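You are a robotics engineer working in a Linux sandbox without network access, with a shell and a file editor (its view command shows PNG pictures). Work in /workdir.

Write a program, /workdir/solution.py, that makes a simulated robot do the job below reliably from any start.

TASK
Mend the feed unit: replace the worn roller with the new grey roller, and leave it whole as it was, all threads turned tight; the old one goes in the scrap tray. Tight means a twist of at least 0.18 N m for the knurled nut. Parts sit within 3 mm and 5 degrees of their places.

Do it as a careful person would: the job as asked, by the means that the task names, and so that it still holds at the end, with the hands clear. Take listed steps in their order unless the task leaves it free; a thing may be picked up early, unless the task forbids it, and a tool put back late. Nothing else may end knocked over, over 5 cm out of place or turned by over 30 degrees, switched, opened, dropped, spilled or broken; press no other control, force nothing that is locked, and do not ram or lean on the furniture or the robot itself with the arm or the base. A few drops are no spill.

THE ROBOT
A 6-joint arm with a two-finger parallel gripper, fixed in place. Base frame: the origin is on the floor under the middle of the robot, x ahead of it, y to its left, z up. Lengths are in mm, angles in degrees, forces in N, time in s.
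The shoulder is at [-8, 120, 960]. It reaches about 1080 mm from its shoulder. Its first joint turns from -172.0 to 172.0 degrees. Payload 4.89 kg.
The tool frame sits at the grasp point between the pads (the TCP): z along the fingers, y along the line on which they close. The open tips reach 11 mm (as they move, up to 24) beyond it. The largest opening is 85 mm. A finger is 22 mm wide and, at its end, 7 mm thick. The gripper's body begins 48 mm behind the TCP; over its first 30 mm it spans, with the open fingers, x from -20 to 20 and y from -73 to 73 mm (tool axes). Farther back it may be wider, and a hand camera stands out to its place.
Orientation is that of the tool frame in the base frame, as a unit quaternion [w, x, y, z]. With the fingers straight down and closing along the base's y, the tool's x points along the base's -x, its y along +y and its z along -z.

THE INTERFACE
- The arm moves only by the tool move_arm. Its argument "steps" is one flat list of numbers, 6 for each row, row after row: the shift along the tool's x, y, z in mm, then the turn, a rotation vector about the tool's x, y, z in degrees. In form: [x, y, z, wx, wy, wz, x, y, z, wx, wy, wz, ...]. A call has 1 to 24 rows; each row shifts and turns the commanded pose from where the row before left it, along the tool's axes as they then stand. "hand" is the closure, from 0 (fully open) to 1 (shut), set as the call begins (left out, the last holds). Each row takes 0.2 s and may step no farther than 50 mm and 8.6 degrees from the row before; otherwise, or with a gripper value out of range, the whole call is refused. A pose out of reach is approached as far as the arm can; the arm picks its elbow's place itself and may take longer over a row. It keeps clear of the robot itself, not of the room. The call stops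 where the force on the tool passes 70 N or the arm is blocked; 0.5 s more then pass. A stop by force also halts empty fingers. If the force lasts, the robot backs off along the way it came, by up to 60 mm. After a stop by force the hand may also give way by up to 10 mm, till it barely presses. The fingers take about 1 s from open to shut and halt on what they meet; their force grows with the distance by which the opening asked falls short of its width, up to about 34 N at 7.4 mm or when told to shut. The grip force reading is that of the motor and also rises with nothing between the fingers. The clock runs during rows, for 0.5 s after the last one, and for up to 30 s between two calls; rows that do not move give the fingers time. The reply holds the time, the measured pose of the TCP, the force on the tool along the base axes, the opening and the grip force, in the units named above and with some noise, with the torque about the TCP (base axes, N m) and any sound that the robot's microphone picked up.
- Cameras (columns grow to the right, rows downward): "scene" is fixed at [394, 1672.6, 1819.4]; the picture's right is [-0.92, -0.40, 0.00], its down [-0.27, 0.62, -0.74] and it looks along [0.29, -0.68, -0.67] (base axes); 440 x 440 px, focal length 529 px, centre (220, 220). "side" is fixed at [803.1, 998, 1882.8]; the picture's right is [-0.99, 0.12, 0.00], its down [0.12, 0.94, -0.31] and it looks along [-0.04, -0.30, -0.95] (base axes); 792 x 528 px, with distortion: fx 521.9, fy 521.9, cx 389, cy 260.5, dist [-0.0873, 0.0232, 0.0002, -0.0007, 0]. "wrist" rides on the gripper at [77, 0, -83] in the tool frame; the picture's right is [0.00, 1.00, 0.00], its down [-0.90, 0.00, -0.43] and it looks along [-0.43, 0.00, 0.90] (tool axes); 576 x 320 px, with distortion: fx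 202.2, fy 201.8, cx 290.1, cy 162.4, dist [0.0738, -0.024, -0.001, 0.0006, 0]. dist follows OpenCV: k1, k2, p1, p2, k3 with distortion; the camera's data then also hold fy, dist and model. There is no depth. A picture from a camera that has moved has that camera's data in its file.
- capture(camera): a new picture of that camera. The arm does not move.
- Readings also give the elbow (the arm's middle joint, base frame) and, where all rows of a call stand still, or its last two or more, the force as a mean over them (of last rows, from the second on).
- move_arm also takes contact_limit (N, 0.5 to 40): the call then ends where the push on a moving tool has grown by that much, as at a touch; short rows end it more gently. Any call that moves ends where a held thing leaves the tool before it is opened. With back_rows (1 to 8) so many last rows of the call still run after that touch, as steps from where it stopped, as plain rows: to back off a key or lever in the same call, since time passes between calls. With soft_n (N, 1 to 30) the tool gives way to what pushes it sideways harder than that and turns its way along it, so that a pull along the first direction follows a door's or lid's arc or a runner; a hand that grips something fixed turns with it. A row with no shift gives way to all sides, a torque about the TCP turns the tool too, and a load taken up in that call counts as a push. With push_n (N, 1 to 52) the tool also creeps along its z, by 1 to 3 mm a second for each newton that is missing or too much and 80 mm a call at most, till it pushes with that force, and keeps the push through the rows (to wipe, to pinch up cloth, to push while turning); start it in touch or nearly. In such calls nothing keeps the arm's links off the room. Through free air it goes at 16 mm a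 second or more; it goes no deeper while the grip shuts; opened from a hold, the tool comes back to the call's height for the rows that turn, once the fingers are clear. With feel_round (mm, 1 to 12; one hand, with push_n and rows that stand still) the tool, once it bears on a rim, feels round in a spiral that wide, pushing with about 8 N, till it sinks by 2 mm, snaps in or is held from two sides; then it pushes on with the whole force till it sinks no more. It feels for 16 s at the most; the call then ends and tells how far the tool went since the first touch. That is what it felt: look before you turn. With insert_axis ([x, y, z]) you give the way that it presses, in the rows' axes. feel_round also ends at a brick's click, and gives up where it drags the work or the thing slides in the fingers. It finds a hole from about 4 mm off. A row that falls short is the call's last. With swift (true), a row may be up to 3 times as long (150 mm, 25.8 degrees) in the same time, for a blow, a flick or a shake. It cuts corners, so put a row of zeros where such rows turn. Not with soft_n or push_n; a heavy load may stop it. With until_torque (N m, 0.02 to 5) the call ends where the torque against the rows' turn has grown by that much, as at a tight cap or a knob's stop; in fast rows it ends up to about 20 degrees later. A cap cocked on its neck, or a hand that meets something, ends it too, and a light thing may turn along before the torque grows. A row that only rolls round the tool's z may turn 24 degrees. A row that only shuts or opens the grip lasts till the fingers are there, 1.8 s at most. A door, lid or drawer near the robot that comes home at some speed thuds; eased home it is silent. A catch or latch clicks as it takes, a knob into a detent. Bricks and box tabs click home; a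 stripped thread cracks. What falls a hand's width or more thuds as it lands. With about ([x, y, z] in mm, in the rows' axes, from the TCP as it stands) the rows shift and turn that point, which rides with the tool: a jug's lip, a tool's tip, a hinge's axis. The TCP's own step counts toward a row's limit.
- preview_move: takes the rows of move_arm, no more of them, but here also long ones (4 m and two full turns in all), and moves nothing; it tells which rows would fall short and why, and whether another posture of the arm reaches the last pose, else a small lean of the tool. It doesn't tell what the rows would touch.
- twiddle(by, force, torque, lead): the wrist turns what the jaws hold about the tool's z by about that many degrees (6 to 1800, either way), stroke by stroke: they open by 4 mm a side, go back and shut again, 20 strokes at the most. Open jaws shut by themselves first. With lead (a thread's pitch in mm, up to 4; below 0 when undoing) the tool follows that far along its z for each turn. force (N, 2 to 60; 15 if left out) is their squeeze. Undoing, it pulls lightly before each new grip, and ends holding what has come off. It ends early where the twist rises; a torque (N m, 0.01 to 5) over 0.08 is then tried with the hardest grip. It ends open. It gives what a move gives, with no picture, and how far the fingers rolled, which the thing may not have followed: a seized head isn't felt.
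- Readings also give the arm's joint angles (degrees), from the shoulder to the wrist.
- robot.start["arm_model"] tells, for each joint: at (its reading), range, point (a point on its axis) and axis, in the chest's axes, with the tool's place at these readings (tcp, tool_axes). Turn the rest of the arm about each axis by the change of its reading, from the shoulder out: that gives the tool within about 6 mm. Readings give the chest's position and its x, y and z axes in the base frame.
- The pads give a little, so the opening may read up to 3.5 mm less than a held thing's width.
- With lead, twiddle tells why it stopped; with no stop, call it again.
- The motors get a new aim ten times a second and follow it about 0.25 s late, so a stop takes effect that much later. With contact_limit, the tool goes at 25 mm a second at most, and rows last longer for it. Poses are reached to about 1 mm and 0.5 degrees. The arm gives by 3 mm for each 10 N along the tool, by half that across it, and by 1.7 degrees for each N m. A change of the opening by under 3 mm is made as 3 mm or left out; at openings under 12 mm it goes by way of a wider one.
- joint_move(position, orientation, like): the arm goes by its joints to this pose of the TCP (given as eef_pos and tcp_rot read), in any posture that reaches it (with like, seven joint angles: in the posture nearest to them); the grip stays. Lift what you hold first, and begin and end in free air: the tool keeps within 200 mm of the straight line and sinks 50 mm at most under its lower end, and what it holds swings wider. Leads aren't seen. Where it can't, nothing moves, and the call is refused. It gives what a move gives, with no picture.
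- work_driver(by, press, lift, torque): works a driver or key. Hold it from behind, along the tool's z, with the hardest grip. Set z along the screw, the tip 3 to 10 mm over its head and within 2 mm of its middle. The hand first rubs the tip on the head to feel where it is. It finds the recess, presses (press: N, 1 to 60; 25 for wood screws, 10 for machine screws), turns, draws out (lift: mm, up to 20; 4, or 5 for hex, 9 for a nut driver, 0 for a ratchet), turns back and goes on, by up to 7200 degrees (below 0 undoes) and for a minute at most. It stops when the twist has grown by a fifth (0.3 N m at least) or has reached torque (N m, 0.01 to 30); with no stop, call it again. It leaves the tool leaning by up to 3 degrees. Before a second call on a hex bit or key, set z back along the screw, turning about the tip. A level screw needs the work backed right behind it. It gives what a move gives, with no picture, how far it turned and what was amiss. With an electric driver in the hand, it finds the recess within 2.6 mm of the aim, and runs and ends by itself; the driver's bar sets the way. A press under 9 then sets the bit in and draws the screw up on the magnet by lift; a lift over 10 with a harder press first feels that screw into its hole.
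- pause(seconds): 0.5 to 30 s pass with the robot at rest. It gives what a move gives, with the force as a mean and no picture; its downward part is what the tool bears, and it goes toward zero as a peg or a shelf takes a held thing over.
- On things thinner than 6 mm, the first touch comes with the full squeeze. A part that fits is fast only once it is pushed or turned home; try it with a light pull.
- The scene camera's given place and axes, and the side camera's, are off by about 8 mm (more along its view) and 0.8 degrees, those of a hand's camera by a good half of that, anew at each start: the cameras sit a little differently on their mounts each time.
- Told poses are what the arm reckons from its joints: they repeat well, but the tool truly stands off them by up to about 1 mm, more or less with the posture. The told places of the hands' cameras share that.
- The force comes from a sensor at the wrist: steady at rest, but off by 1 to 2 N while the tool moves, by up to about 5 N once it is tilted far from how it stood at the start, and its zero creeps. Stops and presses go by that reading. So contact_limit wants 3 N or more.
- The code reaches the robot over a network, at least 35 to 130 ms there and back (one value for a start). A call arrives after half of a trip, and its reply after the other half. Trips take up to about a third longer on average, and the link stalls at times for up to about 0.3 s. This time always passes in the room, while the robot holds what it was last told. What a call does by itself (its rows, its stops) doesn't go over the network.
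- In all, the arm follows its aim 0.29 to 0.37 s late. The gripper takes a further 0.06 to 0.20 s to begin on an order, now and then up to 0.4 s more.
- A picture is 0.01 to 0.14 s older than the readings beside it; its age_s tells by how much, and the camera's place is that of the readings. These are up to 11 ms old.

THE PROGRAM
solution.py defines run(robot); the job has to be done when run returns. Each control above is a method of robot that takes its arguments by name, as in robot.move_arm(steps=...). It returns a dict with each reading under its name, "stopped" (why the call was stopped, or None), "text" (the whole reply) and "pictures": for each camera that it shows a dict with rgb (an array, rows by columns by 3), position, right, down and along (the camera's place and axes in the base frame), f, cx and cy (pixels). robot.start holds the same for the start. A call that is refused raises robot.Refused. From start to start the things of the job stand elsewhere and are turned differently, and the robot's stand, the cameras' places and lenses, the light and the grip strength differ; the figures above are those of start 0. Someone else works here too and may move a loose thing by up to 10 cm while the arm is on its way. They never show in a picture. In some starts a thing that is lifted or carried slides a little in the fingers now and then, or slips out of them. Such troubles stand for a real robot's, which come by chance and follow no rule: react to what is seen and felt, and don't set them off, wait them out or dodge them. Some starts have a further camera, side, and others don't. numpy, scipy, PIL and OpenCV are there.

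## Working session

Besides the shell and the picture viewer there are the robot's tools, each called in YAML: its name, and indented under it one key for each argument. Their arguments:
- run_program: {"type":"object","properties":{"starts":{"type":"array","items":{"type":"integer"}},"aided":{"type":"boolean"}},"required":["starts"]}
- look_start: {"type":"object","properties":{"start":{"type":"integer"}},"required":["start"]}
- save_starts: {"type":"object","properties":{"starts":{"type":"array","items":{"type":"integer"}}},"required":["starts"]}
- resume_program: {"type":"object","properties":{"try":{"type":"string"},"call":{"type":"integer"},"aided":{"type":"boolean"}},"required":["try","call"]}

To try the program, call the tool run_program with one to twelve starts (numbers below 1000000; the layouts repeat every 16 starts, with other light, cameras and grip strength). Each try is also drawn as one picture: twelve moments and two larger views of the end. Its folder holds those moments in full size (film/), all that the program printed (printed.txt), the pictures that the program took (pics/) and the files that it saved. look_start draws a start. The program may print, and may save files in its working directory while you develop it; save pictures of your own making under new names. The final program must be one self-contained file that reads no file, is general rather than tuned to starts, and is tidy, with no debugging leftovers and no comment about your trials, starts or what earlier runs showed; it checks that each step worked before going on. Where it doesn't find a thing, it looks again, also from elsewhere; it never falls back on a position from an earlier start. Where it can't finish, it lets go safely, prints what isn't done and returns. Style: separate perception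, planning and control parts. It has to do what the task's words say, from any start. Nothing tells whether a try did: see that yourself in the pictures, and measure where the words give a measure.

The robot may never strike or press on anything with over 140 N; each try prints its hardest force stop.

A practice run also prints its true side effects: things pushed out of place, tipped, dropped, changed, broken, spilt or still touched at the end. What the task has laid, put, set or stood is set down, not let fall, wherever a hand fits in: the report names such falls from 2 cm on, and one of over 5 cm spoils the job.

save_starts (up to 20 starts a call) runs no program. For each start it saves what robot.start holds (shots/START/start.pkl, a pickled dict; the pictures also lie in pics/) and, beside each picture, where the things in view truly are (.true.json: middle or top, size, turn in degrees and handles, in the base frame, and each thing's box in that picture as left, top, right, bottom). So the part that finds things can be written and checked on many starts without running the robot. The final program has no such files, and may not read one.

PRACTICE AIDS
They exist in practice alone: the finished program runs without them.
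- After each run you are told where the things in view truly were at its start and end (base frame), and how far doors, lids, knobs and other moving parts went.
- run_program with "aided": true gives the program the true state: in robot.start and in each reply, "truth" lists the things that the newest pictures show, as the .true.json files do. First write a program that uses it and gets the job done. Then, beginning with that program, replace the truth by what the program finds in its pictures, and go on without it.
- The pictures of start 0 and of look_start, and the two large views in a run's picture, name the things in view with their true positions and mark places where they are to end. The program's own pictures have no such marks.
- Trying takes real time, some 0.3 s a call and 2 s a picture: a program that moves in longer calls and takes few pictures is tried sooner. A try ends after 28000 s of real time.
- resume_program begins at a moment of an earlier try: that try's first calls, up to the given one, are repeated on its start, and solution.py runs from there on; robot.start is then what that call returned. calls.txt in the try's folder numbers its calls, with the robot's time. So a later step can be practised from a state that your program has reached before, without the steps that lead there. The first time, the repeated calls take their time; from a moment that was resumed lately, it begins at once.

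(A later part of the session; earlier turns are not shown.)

run_program:
  starts: [112,113,114,115,116,117,118,119,120,121,122,123]

```text
start 112: the program ran to its end; ended at 994 s after 566 calls; force stops 0; side effects: none; picture: runs/026_start112/film.png
truly, at the start (base frame, mm): feed unit middle [581.0, 523.0, 831.0], turned -49.0 degrees; drive gear middle [581.0, 523.0, 807.0], turned -49.0 degrees; grey roller middle [726.0, 470.0, 800.0], turned 150.0 degrees; bridge plate middle [581.0, 523.0, 869.0], turned -49.0 degrees; knurled nut middle [547.0, 563.0, 881.0], turned -49.0 degrees; knurled nut middle [615.0, 484.0, 881.0], turned -49.0 degrees; worn roller middle [581.0, 523.0, 832.0], turned -49.0 degrees; scrap top [837.0, 369.0, 784.0], turned -60.0 degrees
truly, at the end (base frame, mm): feed unit middle [581.0, 520.0, 831.0], turned -49.0 degrees; drive gear middle [582.0, 520.0, 807.0], turned -49.0 degrees; grey roller middle [581.0, 520.0, 832.0], turned -139.0 degrees; brass bush middle [581.0, 520.0, 858.0], turned -42.0 degrees; bridge plate middle [581.0, 520.0, 869.0], turned -48.0 degrees; knurled nut middle [547.0, 559.0, 881.0], turned 103.0 degrees; knurled nut middle [616.0, 481.0, 881.0], turned 81.0 degrees; worn roller middle [838.0, 368.0, 804.0], turned -134.0 degrees; scrap top [837.0, 369.0, 784.0], turned -60.0 degrees; scrap tray middle [837.0, 369.0, 794.0], turned -60.0 degrees; skiver switch middle [958.0, 501.0, 831.0], turned to 9.0 degrees (shut 9.0, open -9.0); speed dial middle [993.0, 464.0, 834.0], turned to -45.0 degrees (shut -45.0, open 45.0); chestnut leather offcut middle [884.0, 601.0, 781.0], turned -95.0 degrees; bench brush middle [1090.0, 280.0, 798.0], turned -45.0 degrees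; burnishing wheel middle [1158.0, 440.0, 875.0], turned to 0.0 degrees (shut 0.0, open 360.0); burnisher switch middle [1163.0, 314.0, 817.0], turned to 9.0 degrees (shut 9.0, open -9.0)
truly, parts that move: foot lift lever turns from 0 (shut) to 60 (open) degrees: -0 at the start, -0 to -0 on the way, -0 at the end; brown leather turns from 0 (shut) to 80 (open) degrees: 0.6 at the start, 0.6 to 0.6 on the way, 0.6 at the end; thickness dial turns from -60 (shut) to 120 (open) degrees: 0 at the start, 0 to 0 on the way, 0 at the end; presser foot slides from 0 (shut) to 8 (open) mm: 0.4 at the start, 0.4 to 0.4 on the way, 0.4 at the end; small knurled knob turns from -180 (shut) to 180 (open) degrees: 0 at the start, 0 to 0 on the way, 0 at the end; skiver switch turns from 9 (shut) to -9 (open) degrees: 9 at the start, 9 to 9 on the way, 9 at the end; wide knurled knob turns from -180 (shut) to 180 (open) degrees: 0 at the start, 0 to 0 on the way, 0 at the end; spindle feed knob turns from -180 (shut) to 180 (open) degrees: 0 at the start, 0 to 0 on the way, 0 at the end
Trying again: the knurled nut didn't go on
Trying again: the knurled nut is not where it was
Done: the grey roller is in, both nuts are tight and the worn roller is in the tray.
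sim 994 real 1246 cpu 68 calls 566

start 113: the program ran to its end; ended at 843 s after 492 calls; force stops 0; side effects: none; picture: runs/026_start113/film.png
truly, at the start (base frame, mm): feed unit middle [486.0, 500.0, 831.0], turned -12.0 degrees; drive gear middle [486.0, 500.0, 807.0], turned -12.0 degrees; grey roller middle [606.0, 444.0, 800.0], turned 124.0 degrees; brass bush middle [486.0, 500.0, 858.0], turned -12.0 degrees; bridge plate middle [486.0, 500.0, 869.0], turned -12.0 degrees; knurled nut middle [435.0, 511.0, 881.0], turned -12.0 degrees; knurled nut middle [537.0, 489.0, 881.0], turned -12.0 degrees; worn roller middle [486.0, 500.0, 832.0], turned -12.0 degrees; scrap top [720.0, 290.0, 784.0], turned -35.0 degrees
truly, at the end (base frame, mm): feed unit middle [485.0, 500.0, 831.0], turned -11.0 degrees; drive gear middle [485.0, 500.0, 807.0], turned -11.0 degrees; grey roller middle [485.0, 500.0, 832.0], turned -157.0 degrees; brass bush middle [485.0, 500.0, 858.0], turned -8.0 degrees; bridge plate middle [485.0, 500.0, 869.0], turned -10.0 degrees; knurled nut middle [434.0, 510.0, 881.0], turned -179.0 degrees; knurled nut middle [536.0, 490.0, 881.0], turned -108.0 degrees; worn roller middle [722.0, 288.0, 804.0], turned -92.0 degrees; scrap top [720.0, 290.0, 784.0], turned -35.0 degrees; scrap tray middle [720.0, 290.0, 794.0], turned -35.0 degrees; speed dial middle [887.0, 429.0, 834.0], turned to -45.0 degrees (shut -45.0, open 45.0); skiver switch middle [852.0, 466.0, 831.0], turned to 9.0 degrees (shut 9.0, open -9.0); bench brush middle [984.0, 244.0, 798.0], turned -45.0 degrees; chestnut leather offcut middle [778.0, 566.0, 781.0], turned -95.0 degrees; burnishing wheel middle [1052.0, 405.0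, 875.0], turned to 0.0 degrees (shut 0.0, open 360.0); burnisher switch middle [1057.0, 279.0, 817.0], turned to 9.0 degrees (shut 9.0, open -9.0)
truly, parts that move: foot lift lever turns from 0 (shut) to 60 (open) degrees: -0 at the start, -0 to -0 on the way, -0 at the end; brown leather turns from 0 (shut) to 80 (open) degrees: 0.6 at the start, -0 to 0.6 on the way, 0.6 at the end; brown leather turns from 0 (shut) to 80 (open) degrees: 0.6 at the start, 0.6 to 0.6 on the way, 0.6 at the end; thickness dial turns from -60 (shut) to 120 (open) degrees: 0 at the start, 0 to 0 on the way, 0 at the end; presser foot slides from 0 (shut) to 8 (open) mm: 0.4 at the start, 0.4 to 0.4 on the way, 0.4 at the end; small knurled knob turns from -180 (shut) to 180 (open) degrees: 0 at the start, 0 to 0 on the way, 0 at the end; brown leather turns from 0 (shut) to 80 (open) degrees: -0.5 at the start, -0.5 to -0.5 on the way, -0.5 at the end; skiver switch turns from 9 (shut) to -9 (open) degrees: 9 at the start, 9 to 9 on the way, 9 at the end
Trying again: it slipped out of the fingers
Done: the grey roller is in, both nuts are tight and the worn roller is in the tray.
sim 842 real 1132 cpu 44 calls 492

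start 114: the program ran to its end; ended at 831 s after 484 calls; force stops 0; side effects: none; picture: runs/026_start114/film.png
truly, at the start (base frame, mm): feed unit middle [606.0, 581.0, 831.0], turned -48.0 degrees; drive gear middle [606.0, 581.0, 807.0], turned -48.0 degrees; grey roller middle [727.0, 600.0, 800.0], turned 108.0 degrees; bridge plate middle [606.0, 581.0, 869.0], turned -48.0 degrees; knurled nut middle [571.0, 619.0, 881.0], turned -48.0 degrees; knurled nut middle [641.0, 542.0, 881.0], turned -48.0 degrees; worn roller middle [606.0, 581.0, 832.0], turned -48.0 degrees; scrap top [833.0, 364.0, 784.0], turned -15.0 degrees
truly, at the end (base frame, mm): feed unit middle [605.0, 580.0, 831.0], turned -48.0 degrees; drive gear middle [605.0, 581.0, 807.0], turned -48.0 degrees; grey roller middle [605.0, 580.0, 832.0], turned 170.0 degrees; bridge plate middle [605.0, 580.0, 869.0], turned -48.0 degrees; knurled nut middle [570.0, 619.0, 881.0], turned 179.0 degrees; knurled nut middle [639.0, 542.0, 881.0], turned 78.0 degrees; worn roller middle [835.0, 363.0, 804.0], turned -99.0 degrees; scrap top [833.0, 364.0, 784.0], turned -15.0 degrees; scrap tray middle [833.0, 364.0, 794.0], turned -15.0 degrees; speed dial middle [993.0, 535.0, 834.0], turned to -45.0 degrees (shut -45.0, open 45.0); skiver switch middle [958.0, 572.0, 831.0], turned to 9.0 degrees (shut 9.0, open -9.0); bench brush middle [1090.0, 350.0, 798.0], turned -45.0 degrees; burnisher switch middle [1163.0, 385.0, 817.0], turned to 9.0 degrees (shut 9.0, open -9.0); chestnut leather offcut middle [884.0, 672.0, 781.0], turned -95.0 degrees; burnishing wheel middle [1158.0, 511.0, 875.0], turned to 0.0 degrees (shut 0.0, open 360.0); hand wheel middle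 [1039.0, 728.0, 846.0], turned to 0.0 degrees (shut 0.0, open 360.0)
truly, parts that move: foot lift lever turns from 0 (shut) to 60 (open) degrees: -0 at the start, -0 to -0 on the way, -0 at the end; skiver switch turns from 9 (shut) to -9 (open) degrees: 9 at the start, 9 to 9 on the way, 9 at the end; spindle feed knob turns from -180 (shut) to 180 (open) degrees: 0 at the start, 0 to 0 on the way, 0 at the end; wide knurled knob turns from -180 (shut) to 180 (open) degrees: 0 at the start, 0 to 0 on the way, 0 at the end; small knurled knob turns from -180 (shut) to 180 (open) degrees: 0 at the start, 0 to 0 on the way, 0 at the end; speed dial turns from -45 (shut) to 45 (open) degrees: -45 at the start, -45 to -45 on the way, -45 at the end; hand wheel turns from 0 (shut) to 360 (open) degrees: 0 at the start, 0 to 0 on the way, 0 at the end; brown leather turns from 0 (shut) to 80 (open) degrees: 0.6 at the start, 0.6 to 0.6 on the way, 0.6 at the end
Done: the grey roller is in, both nuts are tight and the worn roller is in the tray.
sim 831 real 1156 cpu 43 calls 484

start 115: the program ran to its end; ended at 847 s after 528 calls; force stops 0; side effects: none; picture: runs/026_start115/film.png
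truly, at the start (base frame, mm): feed unit middle [573.0, 499.0, 831.0], turned -77.0 degrees; drive gear middle [573.0, 499.0, 807.0], turned -77.0 degrees; grey roller middle [686.0, 390.0, 800.0], turned 124.0 degrees; brass bush middle [573.0, 499.0, 858.0], turned -77.0 degrees; bridge plate middle [573.0, 499.0, 869.0], turned -77.0 degrees; knurled nut middle [561.0, 549.0, 881.0], turned -77.0 degrees; knurled nut middle [585.0, 448.0, 881.0], turned -77.0 degrees; worn roller middle [573.0, 499.0, 832.0], turned -77.0 degrees; scrap top [742.0, 254.0, 784.0], turned -81.0 degrees; scrap tray middle [742.0, 254.0, 794.0], turned -81.0 degrees
truly, at the end (base frame, mm): feed unit middle [573.0, 499.0, 831.0], turned -77.0 degrees; drive gear middle [574.0, 499.0, 807.0], turned -77.0 degrees; grey roller middle [573.0, 499.0, 832.0], turned 178.0 degrees; brass bush middle [574.0, 498.0, 858.0], turned -28.0 degrees; bridge plate middle [573.0, 499.0, 869.0], turned 103.0 degrees; knurled nut middle [561.0, 549.0, 881.0], turned 80.0 degrees; knurled nut middle [585.0, 448.0, 881.0], turned -100.0 degrees; worn roller middle [742.0, 254.0, 804.0], turned -139.0 degrees; scrap top [742.0, 254.0, 784.0], turned -81.0 degrees; scrap tray middle [742.0, 254.0, 794.0], turned -81.0 degrees; skiver switch middle [922.0, 395.0, 831.0], turned to 9.0 degrees (shut 9.0, open -9.0); speed dial middle [957.0, 358.0, 834.0], turned to -45.0 degrees (shut -45.0, open 45.0); chestnut leather offcut middle [848.0, 495.0, 781.0], turned -95.0 degrees; bench brush middle [1055.0, 174.0, 798.0], turned -45.0 degrees; spindle feed knob middle [822.0, 603.0, 808.0], turned to 0.0 degrees (shut -180.0, open 180.0); burnishing wheel middle [1122.0, 334.0, 875.0], turned to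 0.0 degrees (shut 0.0, open 360.0)
truly, parts that move: foot lift lever turns from 0 (shut) to 60 (open) degrees: -0 at the start, -0 to -0 on the way, -0 at the end; brown leather turns from 0 (shut) to 80 (open) degrees: 0.6 at the start, 0.6 to 0.6 on the way, 0.6 at the end; thickness dial turns from -60 (shut) to 120 (open) degrees: 0 at the start, 0 to 0 on the way, 0 at the end; presser foot slides from 0 (shut) to 8 (open) mm: 0.4 at the start, 0.4 to 0.4 on the way, 0.4 at the end; small knurled knob turns from -180 (shut) to 180 (open) degrees: 0 at the start, 0 to 0 on the way, 0 at the end; brown leather turns from 0 (shut) to 80 (open) degrees: -0.5 at the start, -0.5 to -0.5 on the way, -0.5 at the end; brown leather turns from 0 (shut) to 80 (open) degrees: 0.6 at the start, 0.6 to 0.6 on the way, 0.6 at the end; wide knurled knob turns from -180 (shut) to 180 (open) degrees: 0 at the start, 0 to 0 on the way, 0 at the end
Trying again: it slipped out of the fingers
Done: the grey roller is in, both nuts are tight and the worn roller is in the tray.
sim 847 real 1112 cpu 48 calls 528

start 116: the program ran to its end; ended at 872 s after 540 calls; force stops 0; side effects: none; picture: runs/026_start116/film.png
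truly, at the start (base frame, mm): feed unit middle [592.0, 500.0, 831.0], turned -31.0 degrees; drive gear middle [592.0, 500.0, 807.0], turned -31.0 degrees; grey roller middle [656.0, 397.0, 800.0], turned 123.0 degrees; bridge plate middle [592.0, 500.0, 869.0], turned -31.0 degrees; knurled nut middle [548.0, 527.0, 881.0], turned -31.0 degrees; knurled nut middle [637.0, 473.0, 881.0], turned -31.0 degrees; worn roller middle [592.0, 500.0, 832.0], turned -31.0 degrees; scrap top [775.0, 232.0, 784.0], turned -26.0 degrees; scrap tray middle [775.0, 232.0, 794.0], turned -26.0 degrees
truly, at the end (base frame, mm): feed unit middle [595.0, 500.0, 831.0], turned -29.0 degrees; drive gear middle [595.0, 500.0, 807.0], turned -28.0 degrees; grey roller middle [595.0, 500.0, 832.0], turned 74.0 degrees; brass bush middle [595.0, 500.0, 858.0], turned -28.0 degrees; bridge plate middle [595.0, 500.0, 869.0], turned -27.0 degrees; knurled nut middle [549.0, 525.0, 881.0], turned 170.0 degrees; knurled nut middle [641.0, 475.0, 881.0], turned 79.0 degrees; worn roller middle [775.0, 232.0, 804.0], turned -90.0 degrees; scrap top [775.0, 232.0, 784.0], turned -26.0 degrees; scrap tray middle [775.0, 232.0, 794.0], turned -26.0 degrees; skiver switch middle [922.0, 395.0, 831.0], turned to 9.0 degrees (shut 9.0, open -9.0); speed dial middle [957.0, 358.0, 834.0], turned to -45.0 degrees (shut -45.0, open 45.0); chestnut leather offcut middle [848.0, 495.0, 781.0], turned -95.0 degrees; bench brush middle [1055.0, 174.0, 798.0], turned -45.0 degrees; burnishing wheel middle [1122.0, 334.0, 875.0], turned to 0.0 degrees (shut 0.0, open 360.0); burnisher switch middle [1128.0, 209.0, 817.0], turned to 9.0 degrees (shut 9.0, open -9.0)
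truly, parts that move: foot lift lever turns from 0 (shut) to 60 (open) degrees: -0 at the start, -0 to -0 on the way, -0 at the end; brown leather turns from 0 (shut) to 80 (open) degrees: 0.6 at the start, 0.6 to 0.6 on the way, 0.6 at the end; thickness dial turns from -60 (shut) to 120 (open) degrees: 0 at the start, 0 to 0 on the way, 0 at the end; presser foot slides from 0 (shut) to 8 (open) mm: 0.4 at the start, 0.4 to 0.4 on the way, 0.4 at the end; small knurled knob turns from -180 (shut) to 180 (open) degrees: 0 at the start, 0 to 0 on the way, 0 at the end; brown leather turns from 0 (shut) to 80 (open) degrees: -0.5 at the start, -0.5 to -0.5 on the way, -0.5 at the end; brown leather turns from 0 (shut) to 80 (open) degrees: 0.6 at the start, 0.6 to 0.6 on the way, 0.6 at the end; wide knurled knob turns from -180 (shut) to 180 (open) degrees: 0 at the start, 0 to 0 on the way, 0 at the end
Done: the grey roller is in, both nuts are tight and the worn roller is in the tray.
sim 872 real 1177 cpu 50 calls 540

start 117: the program ran to its end; ended at 970 s after 524 calls; force stops 0; side effects: none; picture: runs/026_start117/film.png
truly, at the start (base frame, mm): feed unit middle [633.0, 657.0, 831.0], turned 20.0 degrees; drive gear middle [633.0, 657.0, 807.0], turned 20.0 degrees; grey roller middle [674.0, 548.0, 800.0], turned 126.0 degrees; bridge plate middle [633.0, 657.0, 869.0], turned 20.0 degrees; knurled nut middle [584.0, 639.0, 881.0], turned 20.0 degrees; knurled nut middle [681.0, 675.0, 881.0], turned 20.0 degrees; worn roller middle [633.0, 657.0, 832.0], turned 20.0 degrees; scrap top [774.0, 342.0, 784.0], turned -54.0 degrees; feed unit leaflet middle [242.0, 819.0, 913.0], turned -43.0 degrees
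truly, at the end (base frame, mm): feed unit middle [631.0, 656.0, 831.0], turned 25.0 degrees; drive gear middle [631.0, 656.0, 807.0], turned 25.0 degrees; grey roller middle [631.0, 657.0, 832.0], turned -141.0 degrees; bridge plate middle [631.0, 656.0, 869.0], turned 25.0 degrees; knurled nut middle [584.0, 635.0, 881.0], turned 134.0 degrees; knurled nut middle [678.0, 678.0, 881.0], turned -179.0 degrees; worn roller middle [774.0, 343.0, 804.0], turned 6.0 degrees; scrap top [774.0, 342.0, 784.0], turned -54.0 degrees; scrap tray middle [774.0, 342.0, 794.0], turned -54.0 degrees; speed dial middle [922.0, 464.0, 834.0], turned to -45.0 degrees (shut -45.0, open 45.0); skiver switch middle [887.0, 501.0, 831.0], turned to 9.0 degrees (shut 9.0, open -9.0); bench brush middle [1020.0, 280.0, 798.0], turned -45.0 degrees; chestnut leather offcut middle [813.0, 601.0, 781.0], turned -95.0 degrees; burnishing wheel middle [1087.0, 440.0, 875.0], turned to 0.0 degrees (shut 0.0, open 360.0); burnisher switch middle [1092.0, 314.0, 817.0], turned to 9.0 degrees (shut 9.0, open -9.0); hand wheel middle [969.0, 658.0, 846.0], turned to 0.0 degrees (shut 0.0, open 360.0)
truly, parts that move: foot lift lever turns from 0 (shut) to 60 (open) degrees: -0 at the start, -0 to -0 on the way, -0 at the end; brown leather turns from 0 (shut) to 80 (open) degrees: 0.6 at the start, -0 to 0.6 on the way, 0.6 at the end; thickness dial turns from -60 (shut) to 120 (open) degrees: 0 at the start, 0 to 0 on the way, 0 at the end; small knurled knob turns from -180 (shut) to 180 (open) degrees: 0 at the start, 0 to 0 on the way, 0 at the end; presser foot slides from 0 (shut) to 8 (open) mm: 0.4 at the start, 0.4 to 0.4 on the way, 0.4 at the end; wide knurled knob turns from -180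 (shut) to 180 (open) degrees: 0 at the start, 0 to 0 on the way, 0 at the end; spindle feed knob turns from -180 (shut) to 180 (open) degrees: 0 at the start, 0 to 0 on the way, 0 at the end; brown leather turns from 0 (shut) to 80 (open) degrees: 0.6 at the start, 0.6 to 0.6 on the way, 0.6 at the end
Trying again: the grey roller has shifted in the fingers
Trying again: the hand didn't get to its place
Trying again: the hand didn't get to its place
Trying again: the knurled nut is not where it was
Done: the grey roller is in, both nuts are tight and the worn roller is in the tray.
sim 970 real 1196 cpu 66 calls 524

start 118: the program ran to its end; ended at 857 s after 495 calls; force stops 0; side effects: none; picture: runs/026_start118/film.png
truly, at the start (base frame, mm): feed unit middle [640.0, 659.0, 831.0], turned -61.0 degrees; drive gear middle [640.0, 659.0, 807.0], turned -61.0 degrees; grey roller middle [640.0, 479.0, 800.0], turned 127.0 degrees; bridge plate middle [640.0, 659.0, 869.0], turned -61.0 degrees; knurled nut middle [615.0, 705.0, 881.0], turned -61.0 degrees; knurled nut middle [665.0, 614.0, 881.0], turned -61.0 degrees; worn roller middle [640.0, 659.0, 832.0], turned -61.0 degrees; scrap top [801.0, 312.0, 784.0], turned -57.0 degrees
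truly, at the end (base frame, mm): feed unit middle [642.0, 656.0, 831.0], turned -69.0 degrees; drive gear middle [642.0, 656.0, 807.0], turned -69.0 degrees; grey roller middle [642.0, 656.0, 832.0], turned 128.0 degrees; bridge plate middle [642.0, 657.0, 869.0], turned -69.0 degrees; knurled nut middle [623.0, 705.0, 881.0], turned 39.0 degrees; knurled nut middle [661.0, 608.0, 881.0], turned 96.0 degrees; worn roller middle [800.0, 310.0, 804.0], turned -121.0 degrees; scrap top [801.0, 312.0, 784.0], turned -57.0 degrees; scrap tray middle [801.0, 312.0, 794.0], turned -57.0 degrees; speed dial middle [922.0, 464.0, 834.0], turned to -45.0 degrees (shut -45.0, open 45.0); skiver switch middle [887.0, 501.0, 831.0], turned to 9.0 degrees (shut 9.0, open -9.0); bench brush middle [1020.0, 280.0, 798.0], turned -45.0 degrees; burnishing wheel middle [1087.0, 441.0, 875.0], turned to 0.0 degrees (shut 0.0, open 360.0); burnisher switch middle [1092.0, 315.0, 817.0], turned to 9.0 degrees (shut 9.0, open -9.0); chestnut leather offcut middle [813.0, 601.0, 781.0], turned -95.0 degrees; hand wheel middle [968.0, 658.0, 846.0], turned to 0.0 degrees (shut 0.0, open 360.0)
truly, parts that move: foot lift lever turns from 0 (shut) to 60 (open) degrees: -0 at the start, -0 to -0 on the way, -0 at the end; brown leather turns from 0 (shut) to 80 (open) degrees: 0.6 at the start, 0.6 to 0.6 on the way, 0.6 at the end; thickness dial turns from -60 (shut) to 120 (open) degrees: 0 at the start, 0 to 0 on the way, 0 at the end; presser foot slides from 0 (shut) to 8 (open) mm: 0.4 at the start, 0.4 to 0.4 on the way, 0.4 at the end; small knurled knob turns from -180 (shut) to 180 (open) degrees: 0 at the start, 0 to 0 on the way, 0 at the end; wide knurled knob turns from -180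 (shut) to 180 (open) degrees: 0 at the start, 0 to 0 on the way, 0 at the end; spindle feed knob turns from -180 (shut) to 180 (open) degrees: 0 at the start, 0 to 0 on the way, 0 at the end; brown leather turns from 0 (shut) to 80 (open) degrees: 0.6 at the start, 0.6 to 0.6 on the way, 0.6 at the end
Done: the grey roller is in, both nuts are tight and the worn roller is in the tray.
sim 857 real 1180 cpu 42 calls 495

start 119: the program ran to its end; ended at 802 s after 489 calls; force stops 0; side effects: none; picture: runs/026_start119/film.png
truly, at the start (base frame, mm): feed unit middle [838.0, -195.0, 831.0], turned -54.0 degrees; drive gear middle [838.0, -195.0, 807.0], turned -54.0 degrees; grey roller middle [698.0, -326.0, 800.0], turned 80.0 degrees; bridge plate middle [838.0, -195.0, 869.0], turned -54.0 degrees; knurled nut middle [807.0, -153.0, 881.0], turned -54.0 degrees; knurled nut middle [868.0, -237.0, 881.0], turned -54.0 degrees; worn roller middle [838.0, -195.0, 832.0], turned -54.0 degrees; scrap top [668.0, -477.0, 784.0], turned -72.0 degrees; feed unit leaflet middle [679.0, 116.0, 913.0], turned -90.0 degrees; brown leather middle [814.0, 128.0, 784.0], turned to -0.0 degrees (shut 0.0, open 80.0); tan leather pocket middle [845.0, 130.0, 784.0], turned -86.0 degrees
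truly, at the end (base frame, mm): feed unit middle [838.0, -195.0, 831.0], turned -54.0 degrees; drive gear middle [838.0, -195.0, 807.0], turned -54.0 degrees; grey roller middle [838.0, -195.0, 832.0], turned 166.0 degrees; bridge plate middle [837.0, -195.0, 869.0], turned -54.0 degrees; knurled nut middle [807.0, -153.0, 881.0], turned 114.0 degrees; knurled nut middle [868.0, -237.0, 881.0], turned 139.0 degrees; worn roller middle [666.0, -476.0, 804.0], turned -169.0 degrees; scrap top [668.0, -477.0, 784.0], turned -72.0 degrees; scrap tray middle [668.0, -477.0, 794.0], turned -72.0 degrees; skiver switch middle [882.0, -473.0, 831.0], turned to 9.0 degrees (shut 9.0, open -9.0); speed dial middle [880.0, -524.0, 834.0], turned to -45.0 degrees (shut -45.0, open 45.0); chestnut leather offcut middle [900.0, -350.0, 781.0], turned -140.0 degrees; bench brush middle [819.0, -723.0, 798.0], turned -90.0 degrees; burnishing wheel middle [980.0, -658.0, 875.0], turned to 0.0 degrees (shut 0.0, open 360.0); burnisher switch middle [895.0, -750.0, 817.0], turned to 9.0 degrees (shut 9.0, open -9.0); spindle feed knob middle [958.0, -255.0, 808.0], turned to 0.0 degrees (shut -180.0, open 180.0)
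truly, parts that move: brown leather turns from 0 (shut) to 80 (open) degrees: -0 at the start, -0 to 0.6 on the way, 0.6 at the end; foot lift lever turns from 0 (shut) to 60 (open) degrees: -0 at the start, -0 to -0 on the way, -0 at the end; thickness dial turns from -60 (shut) to 120 (open) degrees: 0 at the start, 0 to 0 on the way, 0 at the end; brown leather turns from 0 (shut) to 80 (open) degrees: 0.6 at the start, 0.6 to 0.6 on the way, 0.6 at the end; presser foot slides from 0 (shut) to 8 (open) mm: 0.4 at the start, 0.4 to 0.4 on the way, 0.4 at the end; brown leather turns from 0 (shut) to 80 (open) degrees: -0.5 at the start, -0.5 to -0.5 on the way, -0.5 at the end; small knurled knob turns from -180 (shut) to 180 (open) degrees: 0 at the start, 0 to 0 on the way, 0 at the end; emery roller turns from 0 (shut) to 360 (open) degrees: 0 at the start, 0 to 0 on the way, 0 at the end
Done: the grey roller is in, both nuts are tight and the worn roller is in the tray.
sim 802 real 1137 cpu 42 calls 489

start 120: the program ran to its end; ended at 818 s after 495 calls; force stops 0; side effects: none; picture: runs/026_start120/film.png
truly, at the start (base frame, mm): feed unit middle [675.0, 608.0, 831.0], turned 31.0 degrees; drive gear middle [675.0, 608.0, 807.0], turned 31.0 degrees; grey roller middle [722.0, 508.0, 800.0], turned 136.0 degrees; bridge plate middle [675.0, 608.0, 869.0], turned 31.0 degrees; knurled nut middle [631.0, 581.0, 881.0], turned 31.0 degrees; knurled nut middle [720.0, 635.0, 881.0], turned 31.0 degrees; worn roller middle [675.0, 608.0, 832.0], turned 31.0 degrees; scrap top [815.0, 303.0, 784.0], turned -63.0 degrees
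truly, at the end (base frame, mm): feed unit middle [674.0, 606.0, 831.0], turned 35.0 degrees; drive gear middle [674.0, 606.0, 807.0], turned 35.0 degrees; grey roller middle [674.0, 607.0, 832.0], turned 179.0 degrees; bridge plate middle [674.0, 607.0, 869.0], turned 35.0 degrees; knurled nut middle [631.0, 577.0, 881.0], turned -25.0 degrees; knurled nut middle [717.0, 636.0, 881.0], turned 152.0 degrees; worn roller middle [814.0, 301.0, 804.0], turned 32.0 degrees; scrap top [815.0, 303.0, 784.0], turned -63.0 degrees; scrap tray middle [815.0, 303.0, 794.0], turned -63.0 degrees; speed dial middle [957.0, 429.0, 834.0], turned to -45.0 degrees (shut -45.0, open 45.0); skiver switch middle [923.0, 466.0, 831.0], turned to 9.0 degrees (shut 9.0, open -9.0); bench brush middle [1055.0, 244.0, 798.0], turned -45.0 degrees; chestnut leather offcut middle [848.0, 566.0, 781.0], turned -95.0 degrees; burnishing wheel middle [1123.0, 405.0, 875.0], turned to 0.0 degrees (shut 0.0, open 360.0); burnisher switch middle [1128.0, 279.0, 817.0], turned to 9.0 degrees (shut 9.0, open -9.0); hand wheel middle [1004.0, 622.0, 846.0], turned to 0.0 degrees (shut 0.0, open 360.0)
truly, parts that move: foot lift lever turns from 0 (shut) to 60 (open) degrees: -0 at the start, -0 to -0 on the way, -0 at the end; brown leather turns from 0 (shut) to 80 (open) degrees: 0.6 at the start, 0.6 to 0.6 on the way, 0.6 at the end; thickness dial turns from -60 (shut) to 120 (open) degrees: 0 at the start, 0 to 0 on the way, 0 at the end; presser foot slides from 0 (shut) to 8 (open) mm: 0.4 at the start, 0.4 to 0.4 on the way, 0.4 at the end; small knurled knob turns from -180 (shut) to 180 (open) degrees: 0 at the start, 0 to 0 on the way, 0 at the end; brown leather turns from 0 (shut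) to 80 (open) degrees: 0.6 at the start, 0.6 to 0.6 on the way, 0.6 at the end; brown leather turns from 0 (shut) to 80 (open) degrees: -0.5 at the start, -0.5 to -0.5 on the way, -0.5 at the end; wide knurled knob turns from -180 (shut) to 180 (open) degrees: 0 at the start, 0 to 0 on the way, 0 at the end
Done: the grey roller is in, both nuts are tight and the worn roller is in the tray.
sim 818 real 1109 cpu 46 calls 495

start 121: the program ran to its end; ended at 787 s after 465 calls; force stops 0; side effects: none; picture: runs/026_start121/film.png
truly, at the start (base frame, mm): feed unit middle [702.0, 475.0, 831.0], turned -115.0 degrees; drive gear middle [702.0, 475.0, 807.0], turned -115.0 degrees; grey roller middle [753.0, 381.0, 800.0], turned 132.0 degrees; bridge plate middle [702.0, 475.0, 869.0], turned -115.0 degrees; knurled nut middle [724.0, 522.0, 881.0], turned -115.0 degrees; knurled nut middle [680.0, 428.0, 881.0], turned -115.0 degrees; worn roller middle [702.0, 475.0, 832.0], turned -115.0 degrees; scrap top [822.0, 245.0, 784.0], turned -71.0 degrees
truly, at the end (base frame, mm): feed unit middle [702.0, 475.0, 831.0], turned -115.0 degrees; drive gear middle [702.0, 475.0, 807.0], turned -115.0 degrees; grey roller middle [702.0, 475.0, 832.0], turned 67.0 degrees; brass bush middle [702.0, 475.0, 858.0], turned 35.0 degrees; bridge plate middle [702.0, 475.0, 869.0], turned -115.0 degrees; knurled nut middle [724.0, 522.0, 881.0], turned 21.0 degrees; knurled nut middle [680.0, 427.0, 881.0], turned 44.0 degrees; worn roller middle [822.0, 244.0, 804.0], turned -155.0 degrees; scrap top [822.0, 245.0, 784.0], turned -71.0 degrees; scrap tray middle [822.0, 245.0, 794.0], turned -71.0 degrees; skiver switch middle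 [958.0, 360.0, 831.0], turned to 9.0 degrees (shut 9.0, open -9.0); speed dial middle [993.0, 323.0, 834.0], turned to -45.0 degrees (shut -45.0, open 45.0); chestnut leather offcut middle [884.0, 460.0, 781.0], turned -95.0 degrees; burnishing wheel middle [1158.0, 299.0, 875.0], turned to 0.0 degrees (shut 0.0, open 360.0); bench brush middle [1090.0, 139.0, 798.0], turned -45.0 degrees; spindle feed knob middle [857.0, 568.0, 808.0], turned to 0.0 degrees (shut -180.0, open 180.0)
truly, parts that move: foot lift lever turns from 0 (shut) to 60 (open) degrees: -0 at the start, -0 to -0 on the way, -0 at the end; thickness dial turns from -60 (shut) to 120 (open) degrees: 0 at the start, 0 to 0 on the way, 0 at the end; brown leather turns from 0 (shut) to 80 (open) degrees: 0.6 at the start, 0.6 to 0.6 on the way, 0.6 at the end; presser foot slides from 0 (shut) to 8 (open) mm: 0.4 at the start, 0.4 to 0.4 on the way, 0.4 at the end; small knurled knob turns from -180 (shut) to 180 (open) degrees: 0 at the start, 0 to 0 on the way, 0 at the end; brown leather turns from 0 (shut) to 80 (open) degrees: -0.5 at the start, -0.5 to -0.5 on the way, -0.5 at the end; wide knurled knob turns from -180 (shut) to 180 (open) degrees: 0 at the start, 0 to 0 on the way, 0 at the end; brown leather turns from 0 (shut) to 80 (open) degrees: 0.6 at the start, 0.6 to 0.6 on the way, 0.6 at the end
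Done: the grey roller is in, both nuts are tight and the worn roller is in the tray.
sim 787 real 1128 cpu 43 calls 465

start 122: the program ran to its end; ended at 808 s after 484 calls; force stops 0; side effects: none; picture: runs/026_start122/film.png
truly, at the start (base frame, mm): feed unit middle [635.0, 582.0, 831.0], turned -26.0 degrees; drive gear middle [635.0, 582.0, 807.0], turned -26.0 degrees; grey roller middle [769.0, 475.0, 800.0], turned 119.0 degrees; bridge plate middle [635.0, 582.0, 869.0], turned -26.0 degrees; knurled nut middle [589.0, 605.0, 881.0], turned -26.0 degrees; knurled nut middle [682.0, 559.0, 881.0], turned -26.0 degrees; worn roller middle [635.0, 582.0, 832.0], turned -26.0 degrees; scrap top [803.0, 333.0, 784.0], turned -55.0 degrees
truly, at the end (base frame, mm): feed unit middle [635.0, 582.0, 831.0], turned -26.0 degrees; drive gear middle [636.0, 582.0, 807.0], turned -26.0 degrees; grey roller middle [636.0, 582.0, 832.0], turned -148.0 degrees; brass bush middle [635.0, 582.0, 858.0], turned -33.0 degrees; bridge plate middle [635.0, 583.0, 869.0], turned -26.0 degrees; knurled nut middle [589.0, 605.0, 881.0], turned 168.0 degrees; knurled nut middle [682.0, 559.0, 881.0], turned -98.0 degrees; worn roller middle [802.0, 333.0, 804.0], turned -116.0 degrees; scrap top [803.0, 333.0, 784.0], turned -55.0 degrees; scrap tray middle [803.0, 333.0, 794.0], turned -55.0 degrees; skiver switch middle [993.0, 466.0, 831.0], turned to 9.0 degrees (shut 9.0, open -9.0); speed dial middle [1028.0, 429.0, 834.0], turned to -45.0 degrees (shut -45.0, open 45.0); chestnut leather offcut middle [919.0, 566.0, 781.0], turned -95.0 degrees; spindle feed knob middle [893.0, 674.0, 808.0], turned to 0.0 degrees (shut -180.0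, open 180.0); bench brush middle [1126.0, 244.0, 798.0], turned -45.0 degrees; burnishing wheel middle [1193.0, 405.0, 875.0], turned to 0.0 degrees (shut 0.0, open 360.0)
truly, parts that move: foot lift lever turns from 0 (shut) to 60 (open) degrees: -0 at the start, -0 to -0 on the way, -0 at the end; brown leather turns from 0 (shut) to 80 (open) degrees: 0.6 at the start, 0.6 to 0.6 on the way, 0.6 at the end; thickness dial turns from -60 (shut) to 120 (open) degrees: 0 at the start, 0 to 0 on the way, 0 at the end; small knurled knob turns from -180 (shut) to 180 (open) degrees: 0 at the start, 0 to 0 on the way, 0 at the end; presser foot slides from 0 (shut) to 8 (open) mm: 0.4 at the start, 0.4 to 0.4 on the way, 0.4 at the end; brown leather turns from 0 (shut) to 80 (open) degrees: -0.5 at the start, -0.5 to -0.5 on the way, -0.5 at the end; brown leather turns from 0 (shut) to 80 (open) degrees: 0.6 at the start, -0 to 0.6 on the way, 0.6 at the end; wide knurled knob turns from -180 (shut) to 180 (open) degrees: 0 at the start, 0 to 0 on the way, 0 at the end
Trying again: the grey roller is not where it was
Done: the grey roller is in, both nuts are tight and the worn roller is in the tray.
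sim 808 real 1076 cpu 49 calls 484

start 123: the program ran to its end; ended at 824 s after 478 calls; force stops 0; side effects: none; picture: runs/026_start123/film.png
truly, at the start (base frame, mm): feed unit middle [678.0, 588.0, 831.0], turned -85.0 degrees; drive gear middle [678.0, 588.0, 807.0], turned -85.0 degrees; grey roller middle [835.0, 507.0, 800.0], turned 161.0 degrees; bridge plate middle [678.0, 588.0, 869.0], turned -85.0 degrees; knurled nut middle [674.0, 640.0, 881.0], turned -85.0 degrees; knurled nut middle [682.0, 536.0, 881.0], turned -85.0 degrees; worn roller middle [678.0, 588.0, 832.0], turned -85.0 degrees; scrap top [872.0, 360.0, 784.0], turned -36.0 degrees
truly, at the end (base frame, mm): feed unit middle [674.0, 590.0, 831.0], turned -80.0 degrees; drive gear middle [674.0, 590.0, 807.0], turned -80.0 degrees; grey roller middle [674.0, 590.0, 832.0], turned -145.0 degrees; brass bush middle [674.0, 590.0, 858.0], turned -30.0 degrees; bridge plate middle [674.0, 590.0, 869.0], turned -80.0 degrees; knurled nut middle [666.0, 642.0, 881.0], turned 180.0 degrees; knurled nut middle [683.0, 539.0, 881.0], turned 75.0 degrees; worn roller middle [874.0, 359.0, 804.0], turned -115.0 degrees; scrap top [873.0, 360.0, 784.0], turned -36.0 degrees; scrap tray middle [873.0, 360.0, 794.0], turned -36.0 degrees; skiver switch middle [1028.0, 502.0, 831.0], turned to 9.0 degrees (shut 9.0, open -9.0); speed dial middle [1063.0, 464.0, 834.0], turned to -45.0 degrees (shut -45.0, open 45.0); chestnut leather offcut middle [954.0, 601.0, 781.0], turned -95.0 degrees; bench brush middle [1161.0, 280.0, 798.0], turned -45.0 degrees; burnishing wheel middle [1228.0, 441.0, 875.0], turned to 0.0 degrees (shut 0.0, open 360.0); spindle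 feed knob middle [928.0, 709.0, 808.0], turned to 0.0 degrees (shut -180.0, open 180.0)
truly, parts that move: foot lift lever turns from 0 (shut) to 60 (open) degrees: -0 at the start, -0 to -0 on the way, -0 at the end; wide knurled knob turns from -180 (shut) to 180 (open) degrees: 0 at the start, 0 to 0 on the way, 0 at the end; small knurled knob turns from -180 (shut) to 180 (open) degrees: 0 at the start, 0 to 0 on the way, 0 at the end; brown leather turns from 0 (shut) to 80 (open) degrees: 0.6 at the start, -0 to 0.6 on the way, 0.6 at the end; spindle feed knob turns from -180 (shut) to 180 (open) degrees: 0 at the start, 0 to 0 on the way, 0 at the end; roller tilt knob turns from -180 (shut) to 180 (open) degrees: 0 at the start, 0 to 0 on the way, 0 at the end; skiver switch turns from 9 (shut) to -9 (open) degrees: 9 at the start, 9 to 9 on the way, 9 at the end; speed dial turns from -45 (shut) to 45 (open) degrees: -45 at the start, -45 to -45 on the way, -45 at the end
Done: the grey roller is in, both nuts are tight and the worn roller is in the tray.
sim 824 real 1102 cpu 45 calls 478
```

```bash
cd /workdir; for s in 112 115 117; do echo "== $s"; grep -E '^ *[0-9]+ +[0-9.]+ +(!|> (take_off|scrap|fit|tighten|try_again|slide_back|inspect|search|recover|survey|drag|follow_up))' runs/026_start$s/log.txt | cut -c1-150; done
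```

```text
== 112
   0    0.0  > survey 
  59   85.3  > take_off knurled nut-1
 134  238.4  > take_off knurled nut1
 201  362.0  > take_off bridge plate
 213  381.7  > take_off brass bush
 225  403.3  > take_off worn roller
 232  418.3  > scrap worn roller
 240  430.9  > fit grey roller
 259  478.4  > fit brass bush
 278  502.5  > fit bridge plate
 298  528.5  > fit knurled nut-1
 316  561.4    ! put_on Mishap("the knurled nut didn't go on")
 316  561.4   ! fit Mishap("the knurled nut didn't go on")
 316  561.4  > recover 
 321  569.7  > fit knurled nut-1
 408  723.4  > fit knurled nut1
 411  727.6     ! pick Mishap('the knurled nut is not where it was')
 411  727.6    ! fetch Mishap('the knurled nut is not where it was')
 411  727.6   ! fit Mishap('the knurled nut is not where it was')
 411  727.6  > recover 
 412  730.4  > search knurled nut1
 419  740.5   > follow_up knurled nut1
 425  764.0  > fit knurled nut1
 440  784.4  > fit knurled nut1
 513  916.6  > try_again knurled nut-1
 533  942.6  > slide_back 
 544  960.4  > slide_back 
 555  976.2  > inspect 
== 115
   0    0.0  > survey 
  59   81.6  > take_off knurled nut-1
 124  206.1  > take_off knurled nut1
 191  320.7  > take_off bridge plate
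 203  338.2  > take_off brass bush
 217  359.4  > take_off worn roller
 224  374.2  > scrap worn roller
 232  386.5  > fit grey roller
 254  423.1  > fit brass bush
 273  445.1  > fit bridge plate
 285  458.6      ! travel Mishap('it slipped out of the fingers')
 285  458.6     ! hover_over Mishap('it slipped out of the fingers')
 285  458.6    ! put_on Mishap('it slipped out of the fingers')
 285  458.6   ! fit Mishap('it slipped out of the fingers')
 285  458.6  > recover 
 287  462.9  > search bridge plate
 294  472.2   > follow_up bridge plate
 294  472.2  > fit bridge plate
 307  495.8  > search bridge plate
 314  505.4   > follow_up bridge plate
 314  505.4  > fit bridge plate
 333  530.9  > fit knurled nut-1
 414  670.3  > fit knurled nut1
 496  807.5  > try_again knurled nut-1
 517  829.9  > inspect 
== 117
   0    0.0  > survey 
  60   86.5  > take_off knurled nut-1
 140  235.4  > take_off knurled nut1
 206  354.9  > take_off bridge plate
 220  374.4  > take_off brass bush
 233  394.7  > take_off worn roller
 240  409.1  > scrap worn roller
 248  421.9  > fit grey roller
 258  437.4     ! hover_over Mishap('the grey roller has shifted in the fingers')
 258  437.4    ! put_on Mishap('the grey roller has shifted in the fingers')
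 258  437.4   ! fit Mishap('the grey roller has shifted in the fingers')
 258  437.4  > recover 
 259  440.9      ! travel Mishap("the hand didn't get to its place")
 259  440.9     ! set_down Mishap("the hand didn't get to its place")
 259  440.9    ! park Mishap("the hand didn't get to its place")
 259  440.9   ! recover Mishap("the hand didn't get to its place")
 259  440.9  > recover 
 260  442.3      ! travel Mishap("the hand didn't get to its place")
 260  442.3     ! set_down Mishap("the hand didn't get to its place")
 260  442.3    ! park Mishap("the hand didn't get to its place")
 260  442.3   ! recover Mishap("the hand didn't get to its place")
 260  442.3  > recover 
 265  449.0  > fit grey roller
 283  480.7  > fit brass bush
 300  514.8  > fit bridge plate
 323  554.8  > fit knurled nut-1
 326  563.7     ! pick Mishap('the knurled nut is not where it was')
 326  563.7    ! fetch Mishap('the knurled nut is not where it was')
 326  563.7   ! fit Mishap('the knurled nut is not where it was')
 326  563.7  > recover 
 327  566.4  > search knurled nut-1
 334  579.0   > follow_up knurled nut-1
 340  612.1  > fit knurled nut-1
 413  751.7  > fit knurled nut1
 486  895.7  > try_again knurled nut-1
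 503  919.0  > slide_back 
 513  938.3  > inspect 
```

```bash
cd /workdir; grep -n 'bridge plate' runs/026_start115/log.txt | cut -c1-220
```

```text
211: 191  320.7  > take_off bridge plate
213: 191  320.7   > lift_off bridge plate
214: 191  320.7    > reach_for bridge plate
224: 197  327.0    = grip bridge plate was [0.1 -0.0 20.9 y180.0 t0.1] now [-0.5 -0.1 20.9 y-179.8 t0.1]  0.46/202
235: 203  338.2     = track bridge plate True [597.4 641.6 784.0 y134.9 t0.0]  0.78/224 0.78/224 cpu 0.0
359: 273  445.1  > fit bridge plate
361: 273  445.1   > fetch bridge plate
362: 273  445.1    > pick bridge plate
367: 276  449.3     = track bridge plate True [597.4 641.6 784.0 y134.9 t0.0]  0.78/219 0.77/220 cpu 0.0
373: 281  453.5     = track bridge plate True [597.2 642.1 784.0 y134.8 t0.0]  0.69/252 0.69/252 cpu 0.0
375: 283  455.1     = grip bridge plate was [-1.1 -0.0 20.6 y180.0 t0.1] now [-1.0 -0.0 20.6 y-179.8 t0.1]  0.68/204
378: 284  457.2   > put_on bridge plate
389: 287  462.9  > search bridge plate
399: 294  472.2   = is_seated bridge plate False  0.12/500 cpu 0.0
400: 294  472.2   = candidates bridge plate [('0.63', '[593.1 621.3 791.5 y136.3 t90.0]', '')]  cpu 1.3
401: 294  472.2   > follow_up bridge plate
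402: 294  472.2  > fit bridge plate
404: 294  472.2   > fetch bridge plate
405: 294  472.2    > pick bridge plate
410: 297  478.0     = track bridge plate True [593.8 620.4 791.5 y136.2 t90.0]  0.87/131 0.87/131 cpu 0.0
414: 300  480.8     = track bridge plate True [594.4 619.9 791.5 y136.3 t90.0]  0.81/142 0.81/142 cpu 0.0
416: 302  482.1     = grip bridge plate was [-10.2 0.0 21.5 y-180.0 t90.0] now [-10.2 -0.0 21.5 y180.0 t90.0]  0.84/73
427: 307  495.8  > search bridge plate
437: 314  505.4   = is_seated bridge plate False  0.11/461 cpu 0.0
438: 314  505.4   = candidates bridge plate [('0.75', '[564.6 655.2 784.0 y60.5 t0.0]', ''), ('0.40', '[590.2 700.5 784.0 y60.5 t0.0]', '')]  cpu 1.0
439: 314  505.4   > follow_up bridge plate
440: 314  505.4  > fit bridge plate
442: 314  505.4   > fetch bridge plate
443: 314  505.4    > pick bridge plate
448: 317  511.6     = track bridge plate True [564.7 655.7 784.0 y-119.6 t0.0]  0.78/221 0.78/221 cpu 0.0
452: 320  514.2     = track bridge plate True [564.9 656.1 784.0 y-119.6 t0.0]  0.65/252 0.66/252 cpu 0.0
454: 322  515.8     = grip bridge plate was [-0.2 -0.0 20.7 y0.0 t0.2] now [0.0 -0.1 20.7 y0.1 t0.2]  0.69/205
457: 323  517.9   > put_on bridge plate
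461: 325  522.8     = held bridge plate was [0.0 -0.1 20.7 y0.1 t0.2] now [0.3 -0.3 20.7 y0.1 t0.2]  0.63 
471: 333  530.9   = is_seated bridge plate True  0.67/193 cpu 0.0
```

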